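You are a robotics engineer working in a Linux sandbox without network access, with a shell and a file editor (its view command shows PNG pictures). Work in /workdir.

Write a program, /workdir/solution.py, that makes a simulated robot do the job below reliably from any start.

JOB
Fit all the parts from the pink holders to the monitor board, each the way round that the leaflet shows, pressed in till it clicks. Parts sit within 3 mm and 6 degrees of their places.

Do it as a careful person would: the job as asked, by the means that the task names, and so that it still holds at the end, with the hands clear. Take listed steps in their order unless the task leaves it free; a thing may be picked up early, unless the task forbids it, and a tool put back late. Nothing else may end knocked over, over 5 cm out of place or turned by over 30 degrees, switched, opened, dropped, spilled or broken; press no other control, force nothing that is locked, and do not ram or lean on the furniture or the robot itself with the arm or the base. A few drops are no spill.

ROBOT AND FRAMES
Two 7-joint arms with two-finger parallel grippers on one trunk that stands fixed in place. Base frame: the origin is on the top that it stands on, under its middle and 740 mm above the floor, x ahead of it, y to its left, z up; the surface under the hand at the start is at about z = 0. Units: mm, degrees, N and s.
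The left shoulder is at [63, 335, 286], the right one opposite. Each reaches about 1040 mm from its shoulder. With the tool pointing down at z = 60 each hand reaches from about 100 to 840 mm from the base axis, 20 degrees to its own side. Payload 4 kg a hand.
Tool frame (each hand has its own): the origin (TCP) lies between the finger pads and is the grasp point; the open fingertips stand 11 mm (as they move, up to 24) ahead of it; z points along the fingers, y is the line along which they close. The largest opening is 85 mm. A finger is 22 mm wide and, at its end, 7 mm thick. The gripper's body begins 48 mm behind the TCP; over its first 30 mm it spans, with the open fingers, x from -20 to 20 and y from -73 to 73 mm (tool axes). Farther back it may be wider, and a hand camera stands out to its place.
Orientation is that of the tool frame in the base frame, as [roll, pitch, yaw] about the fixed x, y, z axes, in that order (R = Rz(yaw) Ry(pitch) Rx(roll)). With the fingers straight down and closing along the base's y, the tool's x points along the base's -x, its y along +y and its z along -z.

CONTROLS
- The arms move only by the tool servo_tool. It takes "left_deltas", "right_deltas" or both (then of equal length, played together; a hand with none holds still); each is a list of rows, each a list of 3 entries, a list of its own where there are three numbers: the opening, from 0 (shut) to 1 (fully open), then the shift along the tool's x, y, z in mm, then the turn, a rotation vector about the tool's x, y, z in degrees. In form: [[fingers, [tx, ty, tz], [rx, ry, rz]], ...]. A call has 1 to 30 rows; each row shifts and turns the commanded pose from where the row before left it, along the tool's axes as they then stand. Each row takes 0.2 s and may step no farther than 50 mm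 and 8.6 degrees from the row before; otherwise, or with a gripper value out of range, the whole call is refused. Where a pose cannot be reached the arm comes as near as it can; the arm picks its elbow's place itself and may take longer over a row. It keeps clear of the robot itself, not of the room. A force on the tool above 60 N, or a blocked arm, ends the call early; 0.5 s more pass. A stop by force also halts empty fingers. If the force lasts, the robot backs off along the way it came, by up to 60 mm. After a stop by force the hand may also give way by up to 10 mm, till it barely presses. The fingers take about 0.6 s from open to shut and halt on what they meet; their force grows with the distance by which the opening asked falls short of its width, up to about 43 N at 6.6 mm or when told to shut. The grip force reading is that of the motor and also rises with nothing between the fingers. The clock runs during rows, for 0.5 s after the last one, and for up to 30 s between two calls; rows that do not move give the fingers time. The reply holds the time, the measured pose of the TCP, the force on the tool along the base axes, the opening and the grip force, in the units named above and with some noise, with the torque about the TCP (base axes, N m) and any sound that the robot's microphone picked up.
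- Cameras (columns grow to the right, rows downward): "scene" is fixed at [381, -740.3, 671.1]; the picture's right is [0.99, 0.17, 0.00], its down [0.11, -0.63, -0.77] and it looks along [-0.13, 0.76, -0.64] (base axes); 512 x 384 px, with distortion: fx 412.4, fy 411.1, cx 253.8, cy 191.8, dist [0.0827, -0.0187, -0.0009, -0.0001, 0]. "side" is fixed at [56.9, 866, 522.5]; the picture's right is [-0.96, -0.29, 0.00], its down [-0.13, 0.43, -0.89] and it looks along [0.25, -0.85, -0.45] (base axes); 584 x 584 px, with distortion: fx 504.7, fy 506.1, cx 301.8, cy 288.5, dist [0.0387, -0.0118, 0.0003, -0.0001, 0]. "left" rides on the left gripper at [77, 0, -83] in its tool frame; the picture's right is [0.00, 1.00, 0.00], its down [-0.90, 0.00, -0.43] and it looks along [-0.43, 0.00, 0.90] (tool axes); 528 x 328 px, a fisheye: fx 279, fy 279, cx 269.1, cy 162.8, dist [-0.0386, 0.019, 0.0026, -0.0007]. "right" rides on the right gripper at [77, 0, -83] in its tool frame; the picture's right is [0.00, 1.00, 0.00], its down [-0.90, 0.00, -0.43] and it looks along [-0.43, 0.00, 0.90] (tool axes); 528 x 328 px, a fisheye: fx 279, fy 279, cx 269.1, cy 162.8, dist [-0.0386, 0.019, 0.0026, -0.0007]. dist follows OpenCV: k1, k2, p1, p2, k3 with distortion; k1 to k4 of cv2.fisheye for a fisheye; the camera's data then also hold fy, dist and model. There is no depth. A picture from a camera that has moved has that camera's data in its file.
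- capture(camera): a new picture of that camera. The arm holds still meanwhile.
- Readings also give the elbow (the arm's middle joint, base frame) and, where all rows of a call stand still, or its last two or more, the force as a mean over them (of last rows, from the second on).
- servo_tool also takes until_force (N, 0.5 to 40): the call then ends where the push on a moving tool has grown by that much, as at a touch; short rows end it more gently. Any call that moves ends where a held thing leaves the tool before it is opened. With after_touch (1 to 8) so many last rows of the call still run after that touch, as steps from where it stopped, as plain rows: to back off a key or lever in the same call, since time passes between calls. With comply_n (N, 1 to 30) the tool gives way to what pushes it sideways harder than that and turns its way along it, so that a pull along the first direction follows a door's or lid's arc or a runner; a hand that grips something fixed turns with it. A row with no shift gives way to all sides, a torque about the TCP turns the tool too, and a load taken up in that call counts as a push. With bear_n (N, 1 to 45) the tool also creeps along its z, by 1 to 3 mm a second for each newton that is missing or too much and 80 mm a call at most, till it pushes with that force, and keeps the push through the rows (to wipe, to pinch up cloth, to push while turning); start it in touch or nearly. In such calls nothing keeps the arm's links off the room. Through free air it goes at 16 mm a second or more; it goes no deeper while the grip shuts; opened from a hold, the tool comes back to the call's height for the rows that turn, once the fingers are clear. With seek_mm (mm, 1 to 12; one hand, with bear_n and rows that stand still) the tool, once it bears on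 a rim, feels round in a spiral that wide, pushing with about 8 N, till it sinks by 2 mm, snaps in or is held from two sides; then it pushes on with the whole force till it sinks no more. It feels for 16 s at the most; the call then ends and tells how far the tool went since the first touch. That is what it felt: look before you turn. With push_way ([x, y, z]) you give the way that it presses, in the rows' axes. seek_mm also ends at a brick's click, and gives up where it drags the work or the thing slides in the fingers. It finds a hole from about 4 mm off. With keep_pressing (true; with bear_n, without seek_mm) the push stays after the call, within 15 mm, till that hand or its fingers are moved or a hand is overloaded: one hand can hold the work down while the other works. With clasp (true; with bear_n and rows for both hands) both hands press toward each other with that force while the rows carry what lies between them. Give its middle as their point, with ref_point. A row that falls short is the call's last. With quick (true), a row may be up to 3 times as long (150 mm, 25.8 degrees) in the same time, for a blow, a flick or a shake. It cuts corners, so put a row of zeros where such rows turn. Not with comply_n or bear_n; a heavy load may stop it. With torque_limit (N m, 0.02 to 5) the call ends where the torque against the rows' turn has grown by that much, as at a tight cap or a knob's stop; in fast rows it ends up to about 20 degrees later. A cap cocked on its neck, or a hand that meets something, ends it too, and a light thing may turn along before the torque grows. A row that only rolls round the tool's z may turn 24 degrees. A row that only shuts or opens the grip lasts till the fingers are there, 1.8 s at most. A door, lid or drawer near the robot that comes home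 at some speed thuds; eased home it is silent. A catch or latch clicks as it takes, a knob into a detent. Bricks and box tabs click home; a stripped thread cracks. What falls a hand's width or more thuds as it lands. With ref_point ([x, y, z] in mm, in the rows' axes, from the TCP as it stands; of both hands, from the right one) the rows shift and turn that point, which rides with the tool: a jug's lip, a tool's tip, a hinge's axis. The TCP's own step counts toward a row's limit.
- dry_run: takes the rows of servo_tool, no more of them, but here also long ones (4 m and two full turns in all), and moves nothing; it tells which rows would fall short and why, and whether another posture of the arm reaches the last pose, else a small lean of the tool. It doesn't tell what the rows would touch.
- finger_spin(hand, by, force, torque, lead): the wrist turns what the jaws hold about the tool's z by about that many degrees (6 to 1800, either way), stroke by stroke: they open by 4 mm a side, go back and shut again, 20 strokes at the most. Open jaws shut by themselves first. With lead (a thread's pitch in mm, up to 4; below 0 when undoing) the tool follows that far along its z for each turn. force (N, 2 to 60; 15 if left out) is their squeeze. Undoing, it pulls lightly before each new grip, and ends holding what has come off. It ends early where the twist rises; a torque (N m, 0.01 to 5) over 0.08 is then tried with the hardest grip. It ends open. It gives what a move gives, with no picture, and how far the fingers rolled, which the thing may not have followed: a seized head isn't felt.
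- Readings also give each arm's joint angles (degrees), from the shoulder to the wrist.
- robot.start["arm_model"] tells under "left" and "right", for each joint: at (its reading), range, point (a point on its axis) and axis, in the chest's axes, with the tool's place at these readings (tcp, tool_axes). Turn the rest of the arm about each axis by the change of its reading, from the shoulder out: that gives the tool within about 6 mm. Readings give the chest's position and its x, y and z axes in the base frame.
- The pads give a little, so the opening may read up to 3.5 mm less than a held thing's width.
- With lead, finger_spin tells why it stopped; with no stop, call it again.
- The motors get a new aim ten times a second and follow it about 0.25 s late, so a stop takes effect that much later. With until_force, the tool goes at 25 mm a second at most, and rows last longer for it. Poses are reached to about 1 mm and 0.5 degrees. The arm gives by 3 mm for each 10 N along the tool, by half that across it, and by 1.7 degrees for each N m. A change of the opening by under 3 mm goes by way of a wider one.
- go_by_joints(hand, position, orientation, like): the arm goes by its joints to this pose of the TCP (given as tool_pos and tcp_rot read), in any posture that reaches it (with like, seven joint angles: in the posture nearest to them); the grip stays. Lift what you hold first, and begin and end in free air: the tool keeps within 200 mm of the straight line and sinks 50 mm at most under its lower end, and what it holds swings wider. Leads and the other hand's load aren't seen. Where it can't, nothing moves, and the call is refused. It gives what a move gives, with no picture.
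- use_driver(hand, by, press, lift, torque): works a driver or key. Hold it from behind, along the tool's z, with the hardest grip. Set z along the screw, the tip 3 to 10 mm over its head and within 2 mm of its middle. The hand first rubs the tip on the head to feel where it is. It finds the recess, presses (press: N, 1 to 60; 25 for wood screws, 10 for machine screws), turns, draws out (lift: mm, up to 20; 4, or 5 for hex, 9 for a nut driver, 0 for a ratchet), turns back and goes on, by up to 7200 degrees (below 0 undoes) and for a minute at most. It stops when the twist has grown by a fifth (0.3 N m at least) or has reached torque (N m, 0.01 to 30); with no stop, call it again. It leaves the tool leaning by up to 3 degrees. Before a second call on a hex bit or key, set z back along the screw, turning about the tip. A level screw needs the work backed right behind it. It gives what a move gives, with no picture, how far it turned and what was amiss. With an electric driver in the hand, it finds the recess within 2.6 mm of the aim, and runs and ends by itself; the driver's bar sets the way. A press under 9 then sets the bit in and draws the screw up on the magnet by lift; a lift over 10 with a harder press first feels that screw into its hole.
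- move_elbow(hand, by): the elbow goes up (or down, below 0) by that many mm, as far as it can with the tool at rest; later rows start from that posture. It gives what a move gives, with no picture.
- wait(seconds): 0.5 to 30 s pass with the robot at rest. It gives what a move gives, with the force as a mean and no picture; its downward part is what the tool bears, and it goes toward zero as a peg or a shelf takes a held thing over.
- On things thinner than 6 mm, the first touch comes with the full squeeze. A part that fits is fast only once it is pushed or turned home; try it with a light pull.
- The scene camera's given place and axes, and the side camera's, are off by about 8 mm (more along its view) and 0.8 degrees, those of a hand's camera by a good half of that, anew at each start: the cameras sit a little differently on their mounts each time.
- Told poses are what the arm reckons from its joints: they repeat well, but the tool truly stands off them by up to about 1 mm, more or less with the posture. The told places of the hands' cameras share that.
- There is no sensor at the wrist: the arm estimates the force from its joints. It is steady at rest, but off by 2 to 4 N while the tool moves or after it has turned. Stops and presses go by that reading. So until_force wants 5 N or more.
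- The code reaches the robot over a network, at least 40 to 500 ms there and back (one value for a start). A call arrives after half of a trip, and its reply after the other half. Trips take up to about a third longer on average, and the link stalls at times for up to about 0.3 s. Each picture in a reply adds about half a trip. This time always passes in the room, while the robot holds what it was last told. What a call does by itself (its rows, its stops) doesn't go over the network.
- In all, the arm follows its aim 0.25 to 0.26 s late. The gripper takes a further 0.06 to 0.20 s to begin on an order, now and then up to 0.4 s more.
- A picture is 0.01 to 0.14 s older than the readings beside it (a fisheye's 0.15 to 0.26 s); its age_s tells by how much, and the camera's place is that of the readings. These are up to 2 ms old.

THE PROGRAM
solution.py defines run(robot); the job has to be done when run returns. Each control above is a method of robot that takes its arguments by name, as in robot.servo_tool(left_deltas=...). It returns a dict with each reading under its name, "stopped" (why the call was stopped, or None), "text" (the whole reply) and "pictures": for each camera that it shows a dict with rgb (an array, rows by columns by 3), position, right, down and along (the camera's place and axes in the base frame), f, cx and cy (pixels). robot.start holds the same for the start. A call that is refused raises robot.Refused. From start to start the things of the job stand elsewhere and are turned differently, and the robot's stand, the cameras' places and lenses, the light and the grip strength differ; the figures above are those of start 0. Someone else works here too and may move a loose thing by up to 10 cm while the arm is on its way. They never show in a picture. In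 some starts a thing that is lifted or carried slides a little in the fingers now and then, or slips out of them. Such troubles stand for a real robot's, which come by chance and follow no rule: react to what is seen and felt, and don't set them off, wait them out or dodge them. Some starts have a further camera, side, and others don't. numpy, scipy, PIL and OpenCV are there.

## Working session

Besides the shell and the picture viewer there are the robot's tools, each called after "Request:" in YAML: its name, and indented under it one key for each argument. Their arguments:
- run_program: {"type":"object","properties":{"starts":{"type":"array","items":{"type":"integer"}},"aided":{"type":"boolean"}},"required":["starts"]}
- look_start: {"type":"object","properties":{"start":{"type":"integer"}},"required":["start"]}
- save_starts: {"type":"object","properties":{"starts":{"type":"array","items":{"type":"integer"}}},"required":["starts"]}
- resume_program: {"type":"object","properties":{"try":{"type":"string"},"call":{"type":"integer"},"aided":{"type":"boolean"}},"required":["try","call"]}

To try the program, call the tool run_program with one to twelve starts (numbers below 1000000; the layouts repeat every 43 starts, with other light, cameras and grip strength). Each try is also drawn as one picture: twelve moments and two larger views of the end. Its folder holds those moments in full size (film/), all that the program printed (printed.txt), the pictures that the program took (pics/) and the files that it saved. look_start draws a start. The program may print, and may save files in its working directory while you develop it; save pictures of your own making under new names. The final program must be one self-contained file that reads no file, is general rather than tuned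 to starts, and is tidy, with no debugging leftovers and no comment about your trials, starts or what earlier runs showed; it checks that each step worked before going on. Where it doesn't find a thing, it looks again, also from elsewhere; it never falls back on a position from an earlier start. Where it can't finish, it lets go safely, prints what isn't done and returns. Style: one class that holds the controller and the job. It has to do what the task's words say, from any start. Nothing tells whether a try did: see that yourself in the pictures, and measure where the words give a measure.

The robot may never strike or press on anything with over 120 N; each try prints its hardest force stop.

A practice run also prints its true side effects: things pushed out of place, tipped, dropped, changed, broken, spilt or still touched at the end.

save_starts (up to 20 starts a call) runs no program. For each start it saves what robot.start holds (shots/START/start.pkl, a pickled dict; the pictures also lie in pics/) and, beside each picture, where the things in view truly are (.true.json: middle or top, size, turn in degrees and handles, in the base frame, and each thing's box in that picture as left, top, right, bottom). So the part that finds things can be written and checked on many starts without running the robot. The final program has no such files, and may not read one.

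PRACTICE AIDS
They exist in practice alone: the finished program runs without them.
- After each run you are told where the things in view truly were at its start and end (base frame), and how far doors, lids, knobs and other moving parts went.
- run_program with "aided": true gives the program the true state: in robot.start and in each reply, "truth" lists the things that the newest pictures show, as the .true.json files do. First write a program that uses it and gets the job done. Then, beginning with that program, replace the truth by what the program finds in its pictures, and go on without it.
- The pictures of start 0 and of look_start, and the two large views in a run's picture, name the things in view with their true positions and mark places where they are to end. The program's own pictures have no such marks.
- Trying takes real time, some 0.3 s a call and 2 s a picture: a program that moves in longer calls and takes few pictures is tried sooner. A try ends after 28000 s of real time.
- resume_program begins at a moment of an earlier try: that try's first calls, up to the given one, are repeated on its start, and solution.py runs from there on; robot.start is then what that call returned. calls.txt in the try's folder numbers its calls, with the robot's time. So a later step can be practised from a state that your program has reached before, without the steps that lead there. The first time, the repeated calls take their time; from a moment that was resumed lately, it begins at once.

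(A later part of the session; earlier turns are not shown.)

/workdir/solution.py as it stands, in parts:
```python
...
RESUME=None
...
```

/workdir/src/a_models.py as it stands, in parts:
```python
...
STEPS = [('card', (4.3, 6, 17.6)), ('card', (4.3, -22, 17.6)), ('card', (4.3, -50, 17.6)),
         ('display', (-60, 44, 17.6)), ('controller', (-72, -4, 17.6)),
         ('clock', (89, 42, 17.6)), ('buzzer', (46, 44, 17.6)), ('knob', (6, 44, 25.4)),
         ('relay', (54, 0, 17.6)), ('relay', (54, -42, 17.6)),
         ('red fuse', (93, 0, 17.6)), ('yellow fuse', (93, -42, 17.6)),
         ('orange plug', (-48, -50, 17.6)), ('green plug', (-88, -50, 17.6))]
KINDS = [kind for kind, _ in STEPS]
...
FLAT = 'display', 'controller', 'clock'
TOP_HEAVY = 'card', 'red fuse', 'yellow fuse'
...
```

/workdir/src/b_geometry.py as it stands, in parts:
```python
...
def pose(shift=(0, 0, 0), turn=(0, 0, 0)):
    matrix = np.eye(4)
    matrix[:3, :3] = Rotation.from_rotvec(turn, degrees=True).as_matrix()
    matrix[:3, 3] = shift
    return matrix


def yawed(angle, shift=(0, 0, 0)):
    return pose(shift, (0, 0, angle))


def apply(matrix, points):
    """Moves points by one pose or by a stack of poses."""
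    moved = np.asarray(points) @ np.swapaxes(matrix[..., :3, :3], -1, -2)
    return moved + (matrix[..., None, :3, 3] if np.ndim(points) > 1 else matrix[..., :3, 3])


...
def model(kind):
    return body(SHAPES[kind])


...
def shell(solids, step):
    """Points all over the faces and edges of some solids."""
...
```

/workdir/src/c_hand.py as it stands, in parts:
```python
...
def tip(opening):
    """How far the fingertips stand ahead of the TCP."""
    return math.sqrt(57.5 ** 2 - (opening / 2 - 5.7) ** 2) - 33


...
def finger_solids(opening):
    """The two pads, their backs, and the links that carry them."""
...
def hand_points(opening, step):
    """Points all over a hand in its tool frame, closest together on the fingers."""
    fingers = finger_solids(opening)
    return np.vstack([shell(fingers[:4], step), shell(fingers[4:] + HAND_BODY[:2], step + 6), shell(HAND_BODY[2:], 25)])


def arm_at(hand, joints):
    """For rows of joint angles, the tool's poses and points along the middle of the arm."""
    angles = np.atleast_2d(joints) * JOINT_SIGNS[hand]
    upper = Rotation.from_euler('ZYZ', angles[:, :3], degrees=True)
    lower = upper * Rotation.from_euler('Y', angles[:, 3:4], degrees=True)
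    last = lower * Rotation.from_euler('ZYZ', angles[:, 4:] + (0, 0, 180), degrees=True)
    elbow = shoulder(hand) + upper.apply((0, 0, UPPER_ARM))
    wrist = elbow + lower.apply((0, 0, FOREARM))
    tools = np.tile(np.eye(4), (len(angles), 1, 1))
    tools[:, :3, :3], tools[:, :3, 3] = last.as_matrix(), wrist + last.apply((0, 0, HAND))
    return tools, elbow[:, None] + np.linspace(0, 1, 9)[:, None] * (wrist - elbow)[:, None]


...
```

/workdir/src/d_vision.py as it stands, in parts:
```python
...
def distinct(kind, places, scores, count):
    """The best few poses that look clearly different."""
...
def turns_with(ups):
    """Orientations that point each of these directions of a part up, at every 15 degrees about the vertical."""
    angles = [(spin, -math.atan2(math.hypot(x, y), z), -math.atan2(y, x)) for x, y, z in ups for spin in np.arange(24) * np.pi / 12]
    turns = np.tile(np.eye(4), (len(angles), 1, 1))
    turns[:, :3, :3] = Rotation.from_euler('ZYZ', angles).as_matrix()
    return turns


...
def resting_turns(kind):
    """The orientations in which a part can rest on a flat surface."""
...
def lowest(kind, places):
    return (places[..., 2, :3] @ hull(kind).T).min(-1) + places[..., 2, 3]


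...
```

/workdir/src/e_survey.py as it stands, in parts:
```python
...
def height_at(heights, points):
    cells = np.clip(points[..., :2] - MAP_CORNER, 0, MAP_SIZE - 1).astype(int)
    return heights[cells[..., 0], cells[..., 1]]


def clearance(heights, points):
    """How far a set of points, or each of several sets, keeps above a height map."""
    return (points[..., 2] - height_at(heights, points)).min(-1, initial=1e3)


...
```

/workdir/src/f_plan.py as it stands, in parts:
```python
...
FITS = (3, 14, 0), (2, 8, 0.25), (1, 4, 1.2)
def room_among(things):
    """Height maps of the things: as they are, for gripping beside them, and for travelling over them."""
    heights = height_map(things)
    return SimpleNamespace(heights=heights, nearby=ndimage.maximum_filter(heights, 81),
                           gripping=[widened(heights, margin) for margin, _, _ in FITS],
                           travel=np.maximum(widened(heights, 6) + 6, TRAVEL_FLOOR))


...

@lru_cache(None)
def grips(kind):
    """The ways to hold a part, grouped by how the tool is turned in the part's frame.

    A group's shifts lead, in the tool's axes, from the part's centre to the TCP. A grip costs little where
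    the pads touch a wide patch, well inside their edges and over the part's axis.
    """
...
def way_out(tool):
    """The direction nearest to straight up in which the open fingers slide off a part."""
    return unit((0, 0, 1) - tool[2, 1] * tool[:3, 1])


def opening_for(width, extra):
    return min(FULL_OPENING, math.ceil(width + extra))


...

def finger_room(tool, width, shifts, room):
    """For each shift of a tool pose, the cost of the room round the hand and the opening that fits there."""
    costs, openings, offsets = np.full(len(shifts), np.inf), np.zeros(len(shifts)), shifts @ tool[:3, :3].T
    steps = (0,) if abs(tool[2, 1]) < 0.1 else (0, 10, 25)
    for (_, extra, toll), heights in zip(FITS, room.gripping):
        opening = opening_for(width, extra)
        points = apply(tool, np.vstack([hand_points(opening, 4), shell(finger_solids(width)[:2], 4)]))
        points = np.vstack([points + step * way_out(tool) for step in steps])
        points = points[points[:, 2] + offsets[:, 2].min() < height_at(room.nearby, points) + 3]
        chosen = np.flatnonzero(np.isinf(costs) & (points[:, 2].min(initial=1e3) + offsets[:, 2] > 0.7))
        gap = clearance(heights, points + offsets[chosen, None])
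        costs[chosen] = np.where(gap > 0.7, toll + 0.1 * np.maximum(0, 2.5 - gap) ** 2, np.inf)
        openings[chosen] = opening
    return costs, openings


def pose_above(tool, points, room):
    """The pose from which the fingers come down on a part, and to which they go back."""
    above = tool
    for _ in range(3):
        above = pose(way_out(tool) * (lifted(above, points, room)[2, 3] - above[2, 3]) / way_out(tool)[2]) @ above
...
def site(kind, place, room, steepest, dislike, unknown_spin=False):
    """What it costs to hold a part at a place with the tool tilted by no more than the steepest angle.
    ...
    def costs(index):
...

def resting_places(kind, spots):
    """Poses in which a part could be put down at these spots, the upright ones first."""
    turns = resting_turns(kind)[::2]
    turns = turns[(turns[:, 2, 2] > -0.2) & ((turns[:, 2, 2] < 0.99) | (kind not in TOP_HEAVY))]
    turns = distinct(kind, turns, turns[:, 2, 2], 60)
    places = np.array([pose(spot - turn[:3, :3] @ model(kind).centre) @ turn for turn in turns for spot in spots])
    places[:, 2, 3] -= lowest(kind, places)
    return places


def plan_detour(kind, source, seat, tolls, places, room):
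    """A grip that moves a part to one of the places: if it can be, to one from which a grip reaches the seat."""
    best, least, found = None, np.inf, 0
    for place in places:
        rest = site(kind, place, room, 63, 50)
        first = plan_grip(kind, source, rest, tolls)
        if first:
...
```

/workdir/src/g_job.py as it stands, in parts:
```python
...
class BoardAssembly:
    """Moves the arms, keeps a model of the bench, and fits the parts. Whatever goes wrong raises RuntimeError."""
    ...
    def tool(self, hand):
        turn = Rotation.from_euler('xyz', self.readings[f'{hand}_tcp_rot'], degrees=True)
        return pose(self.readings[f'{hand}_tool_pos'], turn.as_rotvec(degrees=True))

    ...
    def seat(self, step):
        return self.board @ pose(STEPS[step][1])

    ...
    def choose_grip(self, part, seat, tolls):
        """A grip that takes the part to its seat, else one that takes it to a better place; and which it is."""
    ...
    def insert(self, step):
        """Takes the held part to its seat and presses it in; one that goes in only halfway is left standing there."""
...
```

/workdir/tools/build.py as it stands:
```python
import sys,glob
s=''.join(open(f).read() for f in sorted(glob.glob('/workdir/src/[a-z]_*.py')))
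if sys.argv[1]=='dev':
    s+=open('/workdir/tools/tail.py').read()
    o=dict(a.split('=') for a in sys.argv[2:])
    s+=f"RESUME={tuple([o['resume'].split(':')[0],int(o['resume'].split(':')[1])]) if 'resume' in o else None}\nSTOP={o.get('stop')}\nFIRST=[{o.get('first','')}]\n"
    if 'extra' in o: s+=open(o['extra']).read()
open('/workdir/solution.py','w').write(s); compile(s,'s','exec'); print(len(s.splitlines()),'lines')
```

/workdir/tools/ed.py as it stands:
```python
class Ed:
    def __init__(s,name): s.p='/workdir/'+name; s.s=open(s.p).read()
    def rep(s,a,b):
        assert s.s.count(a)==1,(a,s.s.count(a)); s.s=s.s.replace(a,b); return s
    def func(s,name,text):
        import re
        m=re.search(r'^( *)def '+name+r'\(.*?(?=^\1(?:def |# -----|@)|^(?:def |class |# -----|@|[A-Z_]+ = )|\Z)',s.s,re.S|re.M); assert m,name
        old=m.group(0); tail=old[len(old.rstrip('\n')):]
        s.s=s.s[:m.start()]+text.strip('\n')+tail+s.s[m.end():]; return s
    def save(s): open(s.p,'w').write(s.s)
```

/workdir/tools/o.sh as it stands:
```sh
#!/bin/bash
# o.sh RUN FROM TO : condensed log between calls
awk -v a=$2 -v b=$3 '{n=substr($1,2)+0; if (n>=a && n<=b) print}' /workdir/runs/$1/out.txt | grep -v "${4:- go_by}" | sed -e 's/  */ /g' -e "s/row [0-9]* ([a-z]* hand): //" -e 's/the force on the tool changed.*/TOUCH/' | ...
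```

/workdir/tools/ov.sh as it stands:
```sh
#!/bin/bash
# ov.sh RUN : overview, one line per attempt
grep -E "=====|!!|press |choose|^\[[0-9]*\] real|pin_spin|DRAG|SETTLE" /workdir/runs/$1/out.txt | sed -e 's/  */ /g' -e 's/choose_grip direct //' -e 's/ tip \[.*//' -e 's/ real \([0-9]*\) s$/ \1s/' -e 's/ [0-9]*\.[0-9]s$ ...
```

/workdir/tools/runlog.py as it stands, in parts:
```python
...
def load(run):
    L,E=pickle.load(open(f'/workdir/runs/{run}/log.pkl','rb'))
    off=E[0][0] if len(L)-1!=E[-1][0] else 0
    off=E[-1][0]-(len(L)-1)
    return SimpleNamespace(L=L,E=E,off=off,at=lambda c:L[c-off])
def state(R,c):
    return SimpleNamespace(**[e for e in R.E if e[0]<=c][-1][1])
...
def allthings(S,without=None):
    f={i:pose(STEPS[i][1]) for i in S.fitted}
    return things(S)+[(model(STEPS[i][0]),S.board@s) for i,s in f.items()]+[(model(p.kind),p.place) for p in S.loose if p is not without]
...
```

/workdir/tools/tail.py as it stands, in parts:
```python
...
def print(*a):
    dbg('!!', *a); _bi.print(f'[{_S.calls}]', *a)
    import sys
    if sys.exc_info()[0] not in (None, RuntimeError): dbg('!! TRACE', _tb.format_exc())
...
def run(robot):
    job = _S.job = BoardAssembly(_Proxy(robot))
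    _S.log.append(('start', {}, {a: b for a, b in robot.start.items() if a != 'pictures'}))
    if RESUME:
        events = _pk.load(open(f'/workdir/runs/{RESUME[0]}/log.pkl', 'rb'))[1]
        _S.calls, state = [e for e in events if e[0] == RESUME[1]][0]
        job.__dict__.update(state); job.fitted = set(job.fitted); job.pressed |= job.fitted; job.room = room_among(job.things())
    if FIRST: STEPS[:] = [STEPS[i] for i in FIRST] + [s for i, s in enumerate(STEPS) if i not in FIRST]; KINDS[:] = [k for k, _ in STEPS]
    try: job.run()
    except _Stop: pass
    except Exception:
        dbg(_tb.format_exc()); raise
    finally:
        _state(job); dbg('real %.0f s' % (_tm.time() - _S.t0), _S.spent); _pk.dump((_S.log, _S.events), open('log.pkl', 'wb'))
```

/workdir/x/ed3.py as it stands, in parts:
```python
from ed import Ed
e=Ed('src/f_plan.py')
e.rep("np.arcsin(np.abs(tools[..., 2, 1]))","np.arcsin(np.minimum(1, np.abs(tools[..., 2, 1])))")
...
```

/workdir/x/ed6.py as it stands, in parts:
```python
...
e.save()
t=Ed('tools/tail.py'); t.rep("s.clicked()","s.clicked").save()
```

```bash
cd /workdir; ps aux --sort=-%cpu | head -4 | cut -c1-150; for r in 024_start16 024_start27 024_start42 022_start5; do tail -1 runs/$r/out.txt | cut -c1-250; done; ls -l --time-style=full-iso runs/024_*/out.txt runs/023*/out.txt solution.py | cut -c30-; tools/o.sh 024_start20 122 134; tools/o.sh 024_start20 462 471; tools/ov.sh 024_start16 | cut -c1-170
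```

```text
USER       PID %CPU %MEM    VSZ   RSS TTY      STAT START   TIME COMMAND
root      6175  0.3  0.0      0     0 ?        I    04:42   0:15 [kdamond.0]
root         1  0.3  0.3  65864 13696 ?        S<Ll Dec22   1:26 /process_api --firecracker-init --addr 0.0.0.0:2024 --max-ws-buffer-size 32768 --bloc
[691] real 2337 s {'go_by_joints': [150, 782.4], 'servo_tool': [261, 1034.8], 'wait': [139, 184.4], 'capture': [139, 166.2]}
[695] real 2465 s {'go_by_joints': [156, 770.6], 'wait': [142, 217.9], 'capture': [142, 208.2], 'servo_tool': [255, 1095.3]}
[690] real 2357 s {'go_by_joints': [166, 812.9], 'servo_tool': [246, 1012.2], 'wait': [136, 187.7], 'capture': [136, 181.0]}
[576] real 1108 s {'go_by_joints': [150, 329.4], 'wait': [108, 71.6], 'capture': [108, 92.0], 'servo_tool': [209, 420.0]}
68 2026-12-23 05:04:20.770424385 +0000 runs/023_start22/out.txt
75 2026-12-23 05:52:14.330669924 +0000 runs/024_start16/out.txt
71 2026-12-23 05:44:01.089734181 +0000 runs/024_start20/out.txt
88 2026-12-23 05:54:05.273703957 +0000 runs/024_start27/out.txt
61 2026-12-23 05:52:30.840835868 +0000 runs/024_start42/out.txt
77 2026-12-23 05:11:28.347166402 +0000 solution.py
[122] track card q 0.71 e 0.61 [283.8 -0.6 85.9] yaw -90.6 tilt 1 | err [ 0.8 -0.6 -0.1] yaw -90.0 tilt 1 moved [-0.2 0.5 0.2] [-0. 0.4 -0.6] 0.1s
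[122] refit_board [305.6 4.4 0.5] [0.2, 0.18, 0.09] 0.1s
[123] servo l {'until_force': 7} t 306.3 [283.4, 1.7, 77.8] F [1.3, -1.6, 2.2] op 8.0 8.3 
[124] servo l t 312.9 [283.4, 1.6, 78.0] F [1.3, -0.9, 0.9] op 8.0 8.3 [0.99, -1.23, 1.7] 
[126] track card q 0.65 e 0.53 [283.9 -0.1 48.4] yaw -89.9 tilt 1 | err [-0.1 -1.1 0.4] yaw -90.0 tilt 1 moved [ 0.2 -0.1 0.4] [-1.2 -0.5 0.1] 0.1s
[126] refit_board [305.4 4.2 -0.1] [-0.4, 0.33, -0.09] 0.1s
[127] servo l t 316.4 [282.7, 1.9, 75.3] F [-0.5, -1.8, 1.5] op 8.0 8.5 [-0.53, -2.28, 1.12] 
[127] seated [282.6 1.2 65.4] off [0.1 0.7 9.9] [-0.1 0.4 0.2]
[128] servo l {'until_force': 6} t 319.1 [282.8, 1.1, 69.8] F [-0.1, 0.6, -1.6] op 8.0 8.4 TOUCH
[129] servo l {'bear_n': 9, 'push_way': [0.14, -0.01, 0.99]} t 321.5 [283.3, 0.5, 66.8] F [-0.9, -1.3, 8.8] op 8.0 7.7 [-1.05, -0.75, 7.84] 
[130] servo l {'bear_n': 14, 'push_way': [0.14, -0.02, 0.99]} t 323.9 [283.0, 0.9, 58.5] F [-1.5, 1.0, 10.4] op 8.0 7.9 [-0.88, 0.22, 9.46] HEARD snap 
[130] press True off [ 0.4 -0.3 -6.9] 17.6s
[131] servo l t 326.7 [282.9, 0.9, 58.4] F [0.6, 0.5, 1.9] op 16.0 0.0 [0.7, 0.4, 1.88] 
[132] servo l t 328.9 [282.5, 2.0, 89.6] F [0.1, 2.7, -0.5] op 16.0 0.0 [-0.29, 2.15, -0.45] 
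[134] refit_board [305.3 4. -0.1] [-0.29, 0.34, -0.05] 0.1s
[134] track card q 0.67 e 0.47 [283.2 0.4 36.6] yaw -89.3 tilt 1 | err [ 0.2 -0.6 0.6] yaw -90.0 tilt 0 moved [-0.6 -0. 0.7] [ 0.7 -0.2 0.8] 0.1s
[134] ===== 2 card real 561 s
[464] refit_board [305. 3.9 0.1] [-0.05, -0.08, -0.05] 0.2s
[464] fit_part clock q 1.29 e 0.63 [ 411.8 -102.5 8.1] yaw -97.6 tilt 180 | err [-0.2 -1.5 0.1] yaw -98.0 tilt 180 0.9s
[464] spot_part clock q 1.29 e 0.63 [ 411.8 -102.5 8.1] yaw -97.6 tilt 180 | err [-0.2 -1.5 0.1] yaw -98.0 tilt 180 1.2s
[464] choose_grip NONE 0.4s
[465] servo r t 1117.9 [465.6, -202.6, 94.1] F [1.2, 0.1, -1.7] op 0.0 19.9 [1.22, 0.2, -1.7] 
[467] servo r {'until_force': 7} t 1122.9 [411.6, -102.8, 47.6] F [-0.1, -0.4, 1.5] op 0.0 20.2 
[468] servo r {'until_force': 5} t 1126.1 [412.7, -101.3, 40.4] F [-1.0, -0.1, -1.0] op 0.0 20.2 TOUCH
[469] servo r {'bear_n': 5, 'push_way': [0.0, -0.0, 1.0]} t 1130.0 [410.9, -83.9, 40.1] F [-0.3, -3.5, 6.0] op 0.0 14.6 
[470] servo r t 1132.5 [409.1, -81.8, 88.5] F [0.8, 1.2, -1.7] op 0.0 14.4 [0.66, 1.25, -1.51] 
[470] drag DRAG True 31.9s
[471] !! Not fitted: clock, buzzer, knob, relay, relay, red fuse, yellow fuse, orange plug, green plug.
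[471] real 1853 s {'go_by_joints': [127, 647.3], 'wait': [95, 154.3], 'capture': [95, 152.1], 'servo_tool': [154, 720.8]}

[0] 0 card 1s | T right cost 0.6 w 8 lean 0.0 tilts 0 0 | press T off [ 0.8 1.1 -1.3]
[98] 1 card 417s | T left cost 1.3 w 8 lean 0.0 tilts 0 0 | press T off [ 1.2 1.3 -0.4]
[134] 2 card 514s | T left cost 1.1 w 8 lean 0.0 tilts 0 0 | press T off [ 1.2 -0.4 -4.1]
[167] 3 display 621s | T right cost 1.1 w 36 lean 0.0 tilts 0 0 | press T off [-0.2 1.4 1.7]
[205] 4 controller 754s | T left cost 1.2 w 52 lean 0.0 tilts 0 0 | press T off [ 0.8 -0.4 0.4]
[241] 5 clock 863s | T left cost 2.7 w 34 lean 15.0 tilts 14 15 | press T off [ 0.2 -1.2 0.8]
[278] 6 buzzer 960s | T right cost 1.3 w 22 lean 0.0 tilts 0 0 | !! buzzer: the arm finds no way
[291] 6 buzzer 997s | T right cost 1.5 w 22 lean -7.5 tilts 7 7 | pin_spin 114.0 | press T off [-0.5 0.1 0.3]
[337] 7 knob 1161s | T right cost 0.9 w 20 lean 0.0 tilts 0 0 | press T off [-0.2 -0.2 -0.5]
[369] 8 relay 1259s | T right cost 0.7 w 15 lean 0.0 tilts 0 0 | press T off [ 0.1 -0.4 -0.8]
[403] 9 relay 1366s | T right cost 0.7 w 15 lean 0.0 tilts 0 0 | press T off [ 0.2 -0.6 -0. ]
[438] 10 red fuse 1534s | F right cost 6.5 w 19 lean -7.5 tilts 7 8
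[464] 10 red fuse 1628s | T right cost 7.4 w 18 lean -30.0 tilts 60 30 | press T off [ 1.5 -0.4 -0.1]
[501] 11 yellow fuse 1809s | F right cost 2.6 w 18 lean 90.0 tilts 0 0
[527] 11 yellow fuse 1901s | T left cost 8.5 w 18 lean -37.5 tilts 53 38 | press F off [ 1.3 -1.7 -3.5] | press F off [-3.2 1.6 0.2] | press T off [2.7 2.1 1. ]
[603] 12 orange plug 2209s | T left cost 0.7 w 13 lean 0.0 tilts 0 0 | press T off [-0.8 -0. -0.1]
[637] 13 green plug 2253s | T right cost 1.1 w 23 lean 0.0 tilts 0 0 | press T off [-0.4 0.8 -0.5]
[675] review | !! All parts are fitted. | real 2337 s {'go_by_joints': [150, 782.4], 'servo_tool': [261, 1034.8], 'wait': [139, 184.4], 'capture': [139, 166.2]}
```

```bash
cd /workdir; cat > x/g1.py <<'E'
from runlog import *
R=load('024_start20'); S=state(R,271); p=[p for p in S.loose if p.kind=='clock'][0]; kind='clock'
room=room_among(allthings(S,p)); src=site(kind,p.place,room,63,60); tg=site(kind,S.board@pose(STEPS[5][1]),room,46,30)
print(p.place, lowest(kind,p.place))
for gi,g in enumerate(grips(kind)):
    if g.lean==0 and abs(g.width-33.5)<1:
        a=src.costs(gi)[0][0,1]; b=tg.costs(gi)[0][0,1]
        for s,c,x,y in zip(g.shifts,g.costs,a,b):
            if abs(s[0])<6 and np.isfinite(x): print(gi,apply(g.tool@pose(s),[0,0,tip(g.width)]),'%.2f %.2f %.2f'%(c,x,y))
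E
tools/py x/g1.py | head -50
```

```text
[[   0.67    0.65    0.36  445.27]
 [  -0.75    0.58    0.32 -348.16]
 [   0.     -0.48    0.87    1.21]
 [   0.      0.      0.      1.  ]] -0.0007067210067148721
72 [0.   3.83 8.2 ] 2.53 0.67 0.20
72 [0.   1.91 8.2 ] 2.20 0.26 0.20
72 [0.   1.91 6.7 ] 1.63 0.53 1.23
72 [-0.  -0.   8.2] 2.09 0.25 0.20
72 [0.  0.  6.7] 1.52 0.31 1.23
72 [-0.   -1.91  8.2 ] 2.20 0.25 0.20
72 [-0.   -1.91  6.7 ] 1.63 0.25 1.23
72 [-0.   -1.91  5.2 ] 1.24 0.38 1.23
72 [-0.   -3.83  8.2 ] 2.53 0.25 0.20
72 [-0.   -3.83  6.7 ] 1.97 0.25 1.23
72 [-0.   -3.83  5.2 ] 1.58 0.25 1.23
72 [-0.   -3.83  3.7 ] 1.37 0.48 1.23
72 [-0.   -5.74  8.2 ] 3.09 0.25 0.20
72 [-0.   -5.74  6.7 ] 2.53 0.25 1.23
72 [-0.   -5.74  5.2 ] 2.14 0.25 1.23
72 [-0.   -5.74  3.7 ] 1.93 0.29 1.23
```

```bash
cd /workdir; tools/o.sh 024_start16 288 292 XXX; tools/o.sh 024_start16 540 603 | cut -c1-190;  tools/o.sh 024_start42 220 226 XXX
```

```text
[289] go_by r t 607.9 [107.7, 164.8, 95.4] F [0.0, 0.6, -0.1] op 85.2 0.1 [ 76 40 -13 92 11 49 63]
[291] fit_part buzzer q 1.22 e 0.73 [131.5 224.2 10.3] yaw 144.8 tilt 0 | err [-0.5 -0.8 -0.7] yaw 93.0 tilt 0 0.4s
[291] choose_grip direct True right cost 1.3 w 22 lean 0.0 tilts 0 0 open 37.0 tip [ 0.9 0. 12. ] to [398. 8.9 17.6] 2.2s
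[291] !! buzzer: the arm finds no way
[291] ===== 6 buzzer real 997 s
[292] go_by r t 614.1 [121.8, 162.7, 96.1] F [-1.7, 0.7, -0.6] op 85.2 0.0 [ 74 40 -14 93 12 49 76]
[540] servo l t 1116.1 [179.6, 599.9, 320.0] F [-4.0, 4.2, -8.7] op 33.2 0.1 [-3.89, 4.23, -8.57] 
[543] track yellow fuse q 1.36 e 0.66 [203.3 120. 2. ] yaw 149.0 tilt 90 | err [0.3 0. 0. ] yaw -30.0 tilt 88 moved [-0.3 -0. -0.3] [ 0. -0.6 -0. ] 0.0s
[544] servo l {'until_force': 7} t 1134.3 [193.6, 103.8, 54.6] F [-0.7, -0.2, 1.5] op 33.2 0.0 
[545] servo l {'until_force': 7} t 1136.5 [193.9, 104.3, 24.2] F [-0.6, -0.7, -2.1] op 33.2 0.1 
[546] servo l {'until_force': 5} t 1138.1 [193.8, 104.1, 23.2] F [-0.5, -0.4, 0.1] op 33.2 0.2 TOUCH
[547] servo l t 1140.0 [193.9, 104.1, 23.7] F [0.2, -1.0, 2.7] op 19.2 11.3 [0.12, -0.79, 1.88] 
[548] servo l t 1142.6 [194.5, 104.6, 90.1] F [-0.9, 0.3, 0.1] op 19.2 10.9 [-0.76, 0.36, -0.09] 
[552] track yellow fuse q 0.57 e 0.53 [311.8 -39. 75.8] yaw -90.2 tilt 5 | err [-1.2 -1. -0.2] yaw 90.0 tilt 5 moved [ 1.1 -0.6 -0.5] [ 5.5 -0.1 -0.1] 0.1s
[552] refit_board [355.1 54.5 0. ] [-0.23, -0.21, 0.32] 0.1s
[553] servo l {'until_force': 7} t 1154.1 [294.5, -37.7, 60.8] F [0.8, -1.7, 0.5] op 19.2 11.2 
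[554] servo l t 1155.8 [294.4, -37.7, 60.8] F [0.7, -1.5, 0.7] op 19.2 28.1 [0.6, -1.5, 0.59] 
[556] track yellow fuse q 0.70 e 0.63 [313. -38.9 39.6] yaw -89.5 tilt 2 | err [-2. -0.9 0.6] yaw 91.0 tilt 1 moved [ 0.1 -0.6 -0.2] [1.8 0. 0.1] 0.1s
[556] refit_board [354.5 54.9 0.3] [0.2, -0.01, 0.89] 0.1s
[557] servo l t 1158.3 [296.4, -38.1, 59.4] F [-0.6, -2.2, -0.2] op 19.2 27.8 [-0.13, -2.25, -0.18] 
[557] seated [296. -37.6 49. ] off [ 0.4 -0.5 10.4] [-0.1 0.2 0.1]
[558] servo l {'until_force': 6} t 1160.3 [296.3, -38.2, 56.5] F [0.6, -0.2, 1.5] op 19.2 28.2 TOUCH
[559] servo l {'bear_n': 9, 'push_way': [0.5, 0.0, 0.86]} t 1162.4 [297.5, -37.5, 50.5] F [2.8, -0.3, 0.9] op 19.2 27.7 [0.89, 0.09, 5.29] 
[560] servo l {'bear_n': 14, 'push_way': [0.51, 0.0, 0.86]} t 1164.6 [297.3, -38.4, 49.4] F [1.0, 1.6, 15.6] op 19.2 28.1 [1.13, 1.44, 13.08] 
[561] servo l {'bear_n': 18, 'push_way': [0.52, 0.0, 0.86]} t 1166.7 [297.7, -38.8, 48.4] F [1.7, 0.9, 16.9] op 19.2 28.0 [0.82, 1.4, 17.02] 
[562] servo l {'bear_n': 22, 'push_way': [0.52, 0.01, 0.86]} t 1168.9 [297.3, -39.3, 45.5] F [-0.2, 1.6, 22.0] op 19.2 27.4 [0.15, 1.46, 20.64] 
[562] press False off [ 1.3 -1.7 -3.5] 40.4s
[564] track yellow fuse q 0.56 e 0.52 [317.6 -40.5 28.2] yaw -86.5 tilt 12 | err [-0.4 -0.5 0.2] yaw 91.0 tilt 0 moved [0.1 1.9 4.1] [10.4 0.3 2.3] 0.1s
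[565] servo l t 1172.1 [296.9, -38.1, 83.6] F [0.5, 0.4, -0.8] op 19.2 27.7 [0.26, 0.4, -0.89] 
[566] servo l t 1173.6 [296.9, -38.1, 83.5] F [0.6, 0.1, -0.8] op 19.2 12.0 [0.58, 0.16, -0.75] 
[567] servo l t 1175.0 [296.9, -38.4, 94.8] F [0.0, -0.1, -0.9] op 19.2 11.9 [0.25, -0.01, -0.94] 
[571] track yellow fuse q 0.62 e 0.40 [314.6 -38.6 76.9] yaw 90.6 tilt 6 | err [0.6 2.4 0.9] yaw -91.0 tilt 12 moved [ 0.4 -0.6 0.1] [-6. 0.4 -0.2] 0.1s
[571] refit_board [353.7 55.5 -0. ] [0.63, -0.19, 0.12] 0.1s
[572] servo l {'until_force': 7} t 1185.3 [329.8, -39.7, 57.6] F [0.6, -1.2, -0.8] op 19.2 11.9 
[573] servo l t 1187.5 [329.8, -39.6, 57.6] F [0.7, -1.3, -0.7] op 19.2 27.4 [0.62, -1.32, -0.71] 
[575] track yellow fuse q 0.53 e 0.41 [312. -36.6 38.6] yaw 90.2 tilt 1 | err [1. 2.4 0.6] yaw -92.0 tilt 6 moved [0.3 0. 0.1] [0.7 0.4 0. ] 0.1s
[575] refit_board [353.3 55.4 0.4] [0.08, 0.06, 0.12] 0.1s
[576] servo l t 1190.0 [328.6, -40.6, 56.6] F [0.2, -2.5, -0.3] op 19.2 28.0 [0.17, -2.35, -0.36] 
[576] seated [329. -40.9 46.6] off [-0.4 0.3 10. ] [-0.1 0.2 0.1]
[577] servo l {'until_force': 6} t 1191.8 [328.8, -40.8, 54.8] F [-0.4, 0.3, 2.1] op 19.2 27.9 TOUCH
[578] servo l {'bear_n': 9, 'push_way': [0.43, 0.02, 0.9]} t 1193.9 [329.3, -41.0, 54.3] F [-1.3, 2.0, 9.7] op 19.2 28.2 [-1.04, 1.38, 8.47] 
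[579] servo l {'bear_n': 11, 'push_way': [0.43, 0.02, 0.9], 'seek_mm': 3} t 1198.2 [326.1, -38.4, 48.0] F [-0.6, 1.4, 2.4] op 19.2 27.7 [-0.05, 1.9, 8.57] [-3.4, 2.7, -6.1] it sank and bears
[580] servo l {'bear_n': 14, 'push_way': [0.42, 0.01, 0.91]} t 1200.3 [325.7, -39.2, 47.0] F [-1.5, 1.8, 13.0] op 19.2 27.8 [-1.9, 2.7, 12.49] 
[581] servo l {'bear_n': 18, 'push_way': [0.42, 0.01, 0.91]} t 1202.5 [325.7, -39.3, 46.9] F [-1.9, 3.2, 17.7] op 19.2 28.1 [-1.84, 3.18, 17.25] 
[582] servo l {'bear_n': 22, 'push_way': [0.42, 0.02, 0.91]} t 1204.7 [325.8, -39.3, 46.8] F [-2.7, 4.4, 22.1] op 19.2 27.5 [-2.49, 4.24, 21.59] 
[582] press False off [-3.2 1.6 0.2] 36.7s
[584] track yellow fuse q 0.53 e 0.35 [307.4 -36.2 27.8] yaw 90.4 tilt 5 | err [0.4 2.8 0.8] yaw -92.0 tilt 6 moved [0. 0.8 0.2] [ 4.7 -0.2 0.1] 0.1s
[585] servo l t 1207.8 [325.8, -37.7, 85.1] F [0.2, 1.8, -1.1] op 19.2 27.9 [0.18, 1.64, -1.05] 
[586] servo l t 1209.4 [325.8, -37.7, 85.0] F [0.1, 2.0, -1.0] op 19.2 11.6 [0.11, 1.91, -1.06] 
[587] servo l t 1210.8 [325.6, -37.6, 95.8] F [0.1, 2.0, -1.1] op 19.2 11.4 [0.33, 2.07, -1.07] 
[590] track yellow fuse q 0.65 e 0.41 [312.3 -37.4 76.2] yaw 90.0 tilt 5 | err [0.3 2.6 1.2] yaw -92.0 tilt 11 moved [-0.1 -0.8 0.1] [-4.9 0.1 -0. ] 0.1s
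[590] refit_board [353.5 55.2 -0.2] [0.63, -0.15, 0.17] 0.1s
[591] servo l {'until_force': 7} t 1215.5 [329.3, -40.9, 57.5] F [-1.7, -1.0, -0.1] op 19.2 11.5 
[592] servo l t 1217.3 [329.2, -40.8, 58.6] F [-1.4, -1.1, -1.9] op 19.2 27.8 [-1.51, -1.1, -1.54] 
[594] track yellow fuse q 0.55 e 0.39 [311.8 -38.2 39.6] yaw 90.3 tilt 1 | err [0.8 1.8 1.6] yaw -92.0 tilt 6 moved [-0.4 -0.3 -0. ] [0.6 0.3 0. ] 0.1s
[594] refit_board [353.4 55.4 0.6] [0.05, 0.06, 0.14] 0.1s
[595] servo l t 1219.7 [328.5, -40.9, 56.2] F [-1.3, -1.1, -0.9] op 19.2 27.6 [-1.18, -1.11, -0.93] 
[595] seated [328.8 -40.5 46.7] off [-0.3 -0.4 9.5] [0.1 0.1 0.2]
[596] servo l {'until_force': 6} t 1221.5 [328.7, -41.3, 54.9] F [0.4, -0.5, 2.2] op 19.2 28.1 TOUCH
[597] servo l {'bear_n': 9, 'push_way': [0.42, 0.02, 0.91]} t 1223.6 [329.4, -41.3, 54.3] F [0.9, 0.7, 8.4] op 19.2 28.2 [0.11, 0.34, 8.38] 
[598] servo l {'bear_n': 11, 'push_way': [0.42, 0.02, 0.91], 'seek_mm': 3} t 1229.2 [331.4, -38.3, 47.8] F [0.3, -0.1, 1.9] op 18.8 27.5 [-0.51, 0.36, 9.5] [1.8, 2.8, -6.7] HEARD snap it san
[599] servo l {'bear_n': 11, 'push_way': [0.44, 0.02, 0.9]} t 1231.4 [331.5, -38.4, 47.7] F [-0.8, 2.6, 12.3] op 18.8 27.6 [-0.47, 2.3, 10.32] 
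[599] press True off [2.7 2.1 1. ] 17.8s
[600] servo l t 1233.6 [331.5, -38.3, 47.6] F [0.5, 0.3, 1.7] op 26.8 0.1 [0.48, 0.22, 1.67] 
[601] servo l t 1235.7 [330.9, -39.3, 89.4] F [0.3, 0.8, -1.7] op 26.8 0.2 [0.44, 1.02, -1.7] 
[603] refit_board [353.5 55.3 -0.2] [0.44, -0.16, 0.16] 0.1s
[603] track yellow fuse q 0.78 e 0.48 [311.8 -38.1 27.7] yaw -89.8 tilt 1 | err [-1.2 -0.1 -0.3] yaw -90.0 tilt 1 moved [0.2 0. 0.6] [-0.1 0.5 0. ] 0.0s
[603] ===== 12 orange plug real 2209 s
[220] REFUSED go_by_joints it found no way there; nothing moved [160.43938176873505, 348.39779262268456, 85.89112304456808] [78.26227522303145, 63.711703531138966, 0.0, 40.90212179583574, -7.719703403
[221] REFUSED go_by_joints it found no way there; nothing moved [160.43938176873505, 348.39779262268456, 85.89112304456808] [87.64674614730927, 66.20950759341139, 32.67098059225731, 40.90212179583574,
[222] go_by r t 517.2 [214.1, 301.1, 99.3] F [-0.1, 1.0, 0.2] op 66.3 0.0 [ 82 58 20 53 -22 73 -69]
[223] REFUSED go_by_joints it found no way there; nothing moved [160.43938176873505, 348.39779262268456, 85.89112304456808] [87.64674614730927, 66.20950759341139, 32.67098059225731, 40.90212179583574,
[224] go_by r t 518.6 [190.6, 323.5, 94.5] F [-0.3, 1.1, -0.2] op 66.3 0.0 [ 84 61 25 48 -29 76 -77]
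[225] REFUSED go_by_joints it found no way there; nothing moved [160.43938176873505, 348.39779262268456, 85.89112304456808] [87.64674614730927, 66.20950759341139, 32.67098059225731, 40.90212179583574,
[225] !! controller: the arm finds no way
[225] ===== 4 controller real 844 s
[226] servo r t 521.8 [190.9, 323.4, 95.0] F [-1.1, 0.2, -0.8] op 85.1 0.1 [-1.16, 0.33, -0.72] 
```

```bash
cd /workdir; cat > x/ed7.py <<'E'
from ed import Ed
e=Ed('src/f_plan.py')
e.func('finger_room','''
def finger_room(tool, width, shifts, room):
    """For each shift of a tool pose, the cost of the room round the hand and the opening that fits there."""
    costs, openings, offsets = np.full(len(shifts), np.inf), np.zeros(len(shifts)), shifts @ tool[:3, :3].T
    steps = (0,) if abs(tool[2, 1]) < 0.1 else (0, 10, 25)

    def gaps(points, heights, chosen):
        points = np.vstack([apply(tool, points) + step * way_out(tool) for step in steps])
        points = points[points[:, 2] + offsets[:, 2].min() < height_at(room.nearby, points) + 3]
        return clearance(heights, points + offsets[chosen, None])

    shut = gaps(pad_points(width), room.gripping[-1], slice(None))
    for (_, extra, toll), heights in zip(FITS, room.gripping):
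        chosen, opening = np.flatnonzero(np.isinf(costs) & (shut > 0.7)), opening_for(width, extra)
        if len(chosen):
            gap = np.minimum(shut[chosen], gaps(hand_points(opening, 4), heights, chosen))
            costs[chosen] = np.where(gap > 0.7, toll + 0.1 * np.maximum(0, 2.5 - gap) ** 2, np.inf)
            openings[chosen] = opening
    return costs, openings
''')
e.func('resting_places','''
def resting_places(kind, spots):
    """Poses in which a part could be put down at these spots, the upright ones first.

    A flat part may also be let go on its edge, leaning so that it tips onto its pins.
    """
    turns = resting_turns(kind)[::2]
    turns = turns[(turns[:, 2, 2] > -0.2) & ((turns[:, 2, 2] < 0.99) | (kind not in TOP_HEAVY))]
    if kind in FLAT:
        leaning = turns_with([(x, y, 0.45) for x, y in ((1, 0), (-1, 0), (0, 1), (0, -1))])
        turns = np.vstack([turns[turns[:, 2, 2] > 0.5], leaning[::2]])
    turns = distinct(kind, turns, turns[:, 2, 2], 100)
    places = np.array([pose(spot - turn[:3, :3] @ model(kind).centre) @ turn for turn in turns for spot in spots])
    places[:, 2, 3] -= lowest(kind, places)
    return places
''')
e.save()
Ed('src/c_hand.py').rep('''def arm_at(''','''@lru_cache(None)
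def pad_points(opening):
    return shell(finger_solids(opening)[:2], 4)


def arm_at(''').save()
Ed('tools/tail.py').rep("    if RESUME:\n","    if RESUME and robot.start['t'] > 1:\n").save()
E
tools/py x/ed7.py; cat > x/flip.py <<'E'
import sys; sys.path.insert(0,'/workdir/x')
from feas import *
R=load('024_start20'); S=state(R,301)
j=BoardAssembly(SimpleNamespace(start={})); j.__dict__.update(S.__dict__)
p=[p for p in j.loose if p.kind=='clock'][0]; print(p.place)
def show(p,step):
    t=time.time(); g,d=j.choose_grip(p,j.seat(step),np.zeros((2,len(grips(p.kind)))))
    print(p.kind,'tilt %.0f'%np.degrees(np.arccos(p.place[2,2])),'%.0fs'%(time.time()-t),g and (d,g.hand,round(g.cost,1),g.width,'to tilt %.0f'%np.degrees(np.arccos(g.target[2,2])),np.degrees(np.arccos([-(g.source@g.tool)[2,2],-(g.target@g.tool)[2,2]])),apply(g.tool,[0,0,tip(g.width)])))
show(p,5)
for step in (3,4,5):
    k=KINDS[step]; j.fitted=set(range(step))
    for T in resting_turns(k)[5::24]:
        P=pose(np.array((200,60,0))-T[:3,:3]@model(k).centre)@T; P[2,3]-=lowest(k,P)
        j.loose=[SimpleNamespace(kind=k,place=P,quality=1)]; j.board=yawed(-90,(355,5,0)); j.holders=[]; j.leaflet=j.board@REL; show(j.loose[0],step)
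E
tools/py x/flip.py
```

```text
[[  -0.48   -0.88   -0.    403.61]
 [  -0.88    0.48   -0.   -134.48]
 [   0.      0.     -1.     16.2 ]
 [   0.      0.      0.      1.  ]]
clock tilt 180 1s None
display tilt 0 0s (True, 'left', np.float64(1.1), np.float64(35.6), 'to tilt 0', array([0., 0.]), array([0. , 0. , 2.2]))
display tilt 31 0s (True, 'left', np.float64(2.0), np.float64(79.60000000000001), 'to tilt 0', array([15.74, 15.  ]), array([-0.  , -1.06,  5.4 ]))
display tilt 90 0s (True, 'left', np.float64(4.6), np.float64(79.60000000000001), 'to tilt 0', array([60., 30.]), array([-0.  , -7.19,  8.38]))
display tilt 179 1s None
display tilt 117 1s (False, 'left', np.float64(4.3), np.float64(79.60000000000001), 'to tilt 31', array([57.43, 29.26]), array([-0.  , -5.25,  9.62]))
display tilt 31 0s (True, 'left', np.float64(2.0), np.float64(79.60000000000001), 'to tilt 0', array([15.74, 15.  ]), array([0.  , 1.06, 5.4 ]))
display tilt 90 0s (True, 'left', np.float64(3.3), np.float64(35.60000000000001), 'to tilt 0', array([60., 30.]), array([-4.37,  0.  ,  5.6 ]))
display tilt 90 0s (True, 'left', np.float64(3.4), np.float64(35.6), 'to tilt 0', array([60., 30.]), array([4.72, 0.  , 5.  ]))
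display tilt 90 0s (True, 'left', np.float64(4.5), np.float64(79.60000000000001), 'to tilt 0', array([60., 30.]), array([0.  , 5.53, 7.43]))
controller tilt 0 1s (True, 'right', np.float64(1.3), np.float64(51.70000000000001), 'to tilt 0', array([0., 0.]), array([0. , 0. , 2.1]))
controller tilt 39 0s (True, 'left', np.float64(1.9), np.float64(51.70000000000001), 'to tilt 0', array([23.66, 15.  ]), array([0.  , 1.02, 5.21]))
controller tilt 39 0s (True, 'left', np.float64(2.0), np.float64(51.70000000000001), 'to tilt 0', array([23.66, 15.  ]), array([-0.  , -1.02,  5.21]))
controller tilt 90 0s (True, 'left', np.float64(5.7), np.float64(27.500000000000007), 'to tilt 0', array([60., 30.]), array([-8.14,  0.  , 10.01]))
controller tilt 90 0s (True, 'left', np.float64(3.7), np.float64(51.70000000000001), 'to tilt 0', array([60., 30.]), array([-0.  , -3.14,  5.34]))
controller tilt 90 0s (True, 'left', np.float64(5.9), np.float64(27.5), 'to tilt 0', array([60., 30.]), array([ 8.14,  0.  , 10.01]))
controller tilt 90 0s (True, 'left', np.float64(4.3), np.float64(51.70000000000001), 'to tilt 0', array([60., 30.]), array([0.  , 1.42, 4.35]))
controller tilt 102 0s (True, 'left', np.float64(8.1), np.float64(51.70000000000001), 'to tilt 0', array([57.09, 45.  ]), array([0.  , 1.42, 7.38]))
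controller tilt 168 1s None
controller tilt 175 1s (False, 'left', np.float64(5.3), np.float64(27.5), 'to tilt 66', array([62.24, 46.73]), array([4.74, 0.  , 4.41]))
clock tilt 0 0s (True, 'right', np.float64(1.1), np.float64(37.5), 'to tilt 0', array([0., 0.]), array([0. , 0. , 2.2]))
clock tilt 162 1s (False, 'left', np.float64(4.3), np.float64(33.50000000000001), 'to tilt 66', array([56.72, 39.23]), array([-0.  , -6.93,  3.98]))
clock tilt 97 0s (True, 'left', np.float64(4.4), np.float64(33.50000000000001), 'to tilt 0', array([59.63, 37.5 ]), array([0.  , 5.48, 7.24]))
clock tilt 108 0s (True, 'left', np.float64(5.2), np.float64(33.50000000000001), 'to tilt 0', array([62.55, 45.  ]), array([0.  , 6.53, 6.98]))
clock tilt 29 0s (True, 'left', np.float64(1.6), np.float64(33.50000000000001), 'to tilt 0', array([13.98, 15.  ]), array([-0.  , -1.07,  4.11]))
clock tilt 62 0s (True, 'left', np.float64(2.1), np.float64(37.50000000000001), 'to tilt 0', array([47.18, 15.  ]), array([-1.2 ,  0.  ,  3.61]))
clock tilt 65 0s (True, 'left', np.float64(2.2), np.float64(37.5), 'to tilt 0', array([49.72, 15.  ]), array([1.2 , 0.  , 3.61]))
clock tilt 29 0s (True, 'left', np.float64(1.7), np.float64(33.50000000000001), 'to tilt 0', array([13.98, 15.  ]), array([0.  , 1.07, 4.11]))
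clock tilt 180 1s None
```

```bash
cd /workdir; cat > x/ed8.py <<'E'
from ed import Ed
e=Ed('src/f_plan.py')
e.rep('''    if kind in FLAT:
        leaning = turns_with([(x, y, 0.45) for x, y in ((1, 0), (-1, 0), (0, 1), (0, -1))])
        turns = np.vstack([turns[turns[:, 2, 2] > 0.5], leaning[::2]])
    turns = distinct(kind, turns, turns[:, 2, 2], 100)
''','''    turns = distinct(kind, turns, turns[:, 2, 2], 60)
    if kind in FLAT:
        leaning = turns_with([(x, y, 0.27) for x, y in ((1, 0), (-1, 0), (0, 1), (0, -1))])
        turns = np.vstack([turns[turns[:, 2, 2] > 0.6], leaning[::2]])
''').save()
Ed('x/flip.py').rep("    for T in resting_turns(k)[5::24]:\n","    for T in resting_turns(k)[5::12]:\n        if T[2,2]>-.3: continue\n").save()
E
tools/py x/ed8.py; tools/py x/flip.py
```

```text
[[  -0.48   -0.88   -0.    403.61]
 [  -0.88    0.48   -0.   -134.48]
 [   0.      0.     -1.     16.2 ]
 [   0.      0.      0.      1.  ]]
clock tilt 180 1s None
display tilt 179 1s (False, 'left', np.float64(5.3), np.float64(79.60000000000001), 'to tilt 75', array([43.64, 60.11]), array([0.  , 6.35, 7.58]))
display tilt 179 1s (False, 'left', np.float64(6.5), np.float64(79.60000000000001), 'to tilt 75', array([61.36, 45.11]), array([-0.  , -3.13,  7.85]))
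display tilt 117 1s (False, 'left', np.float64(4.4), np.float64(79.60000000000001), 'to tilt 31', array([57.43, 29.26]), array([-0.  , -5.25,  9.62]))
display tilt 117 1s (False, 'right', np.float64(4.4), np.float64(79.60000000000001), 'to tilt 31', array([34.93, 51.76]), array([-0.  , -6.39, 14.4 ]))
controller tilt 168 1s (False, 'left', np.float64(5.2), np.float64(51.70000000000001), 'to tilt 75', array([55.68, 37.61]), array([-0.  , -5.02,  5.49]))
controller tilt 168 1s (False, 'right', np.float64(6.3), np.float64(51.70000000000001), 'to tilt 75', array([33.18, 60.11]), array([-0.  , -2.7 ,  8.81]))
controller tilt 175 1s (False, 'left', np.float64(4.2), np.float64(27.500000000000007), 'to tilt 75', array([39.74, 60.11]), array([ 6.79, -0.  ,  7.47]))
controller tilt 175 1s (False, 'right', np.float64(4.4), np.float64(27.500000000000007), 'to tilt 75', array([39.74, 60.11]), array([ 6.79, -0.  ,  7.47]))
clock tilt 162 1s (False, 'left', np.float64(3.7), np.float64(33.50000000000001), 'to tilt 75', array([41.72, 45.11]), array([-0.  , -7.03,  5.35]))
clock tilt 162 1s (False, 'right', np.float64(3.7), np.float64(33.50000000000001), 'to tilt 75', array([41.72, 45.11]), array([-0.  , -7.03,  5.35]))
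clock tilt 108 0s (True, 'left', np.float64(5.2), np.float64(33.50000000000001), 'to tilt 0', array([62.55, 45.  ]), array([0.  , 6.53, 6.98]))
clock tilt 108 0s (False, 'right', np.float64(5.5), np.float64(33.50000000000001), 'to tilt 0', array([47.57, 60.  ]), array([ 0.  ,  4.21, 12.47]))
clock tilt 180 1s (False, 'right', np.float64(6.8), np.float64(37.5), 'to tilt 75', array([45.  , 60.11]), array([-3.97,  0.  ,  6.66]))
clock tilt 180 1s (False, 'left', np.float64(5.1), np.float64(37.50000000000001), 'to tilt 75', array([60.  , 45.11]), array([-5.44,  0.  ,  5.57]))
```

```bash
cd /workdir; python3 tools/build.py dev resume=024_start20:285
```

```text
1993 lines
```

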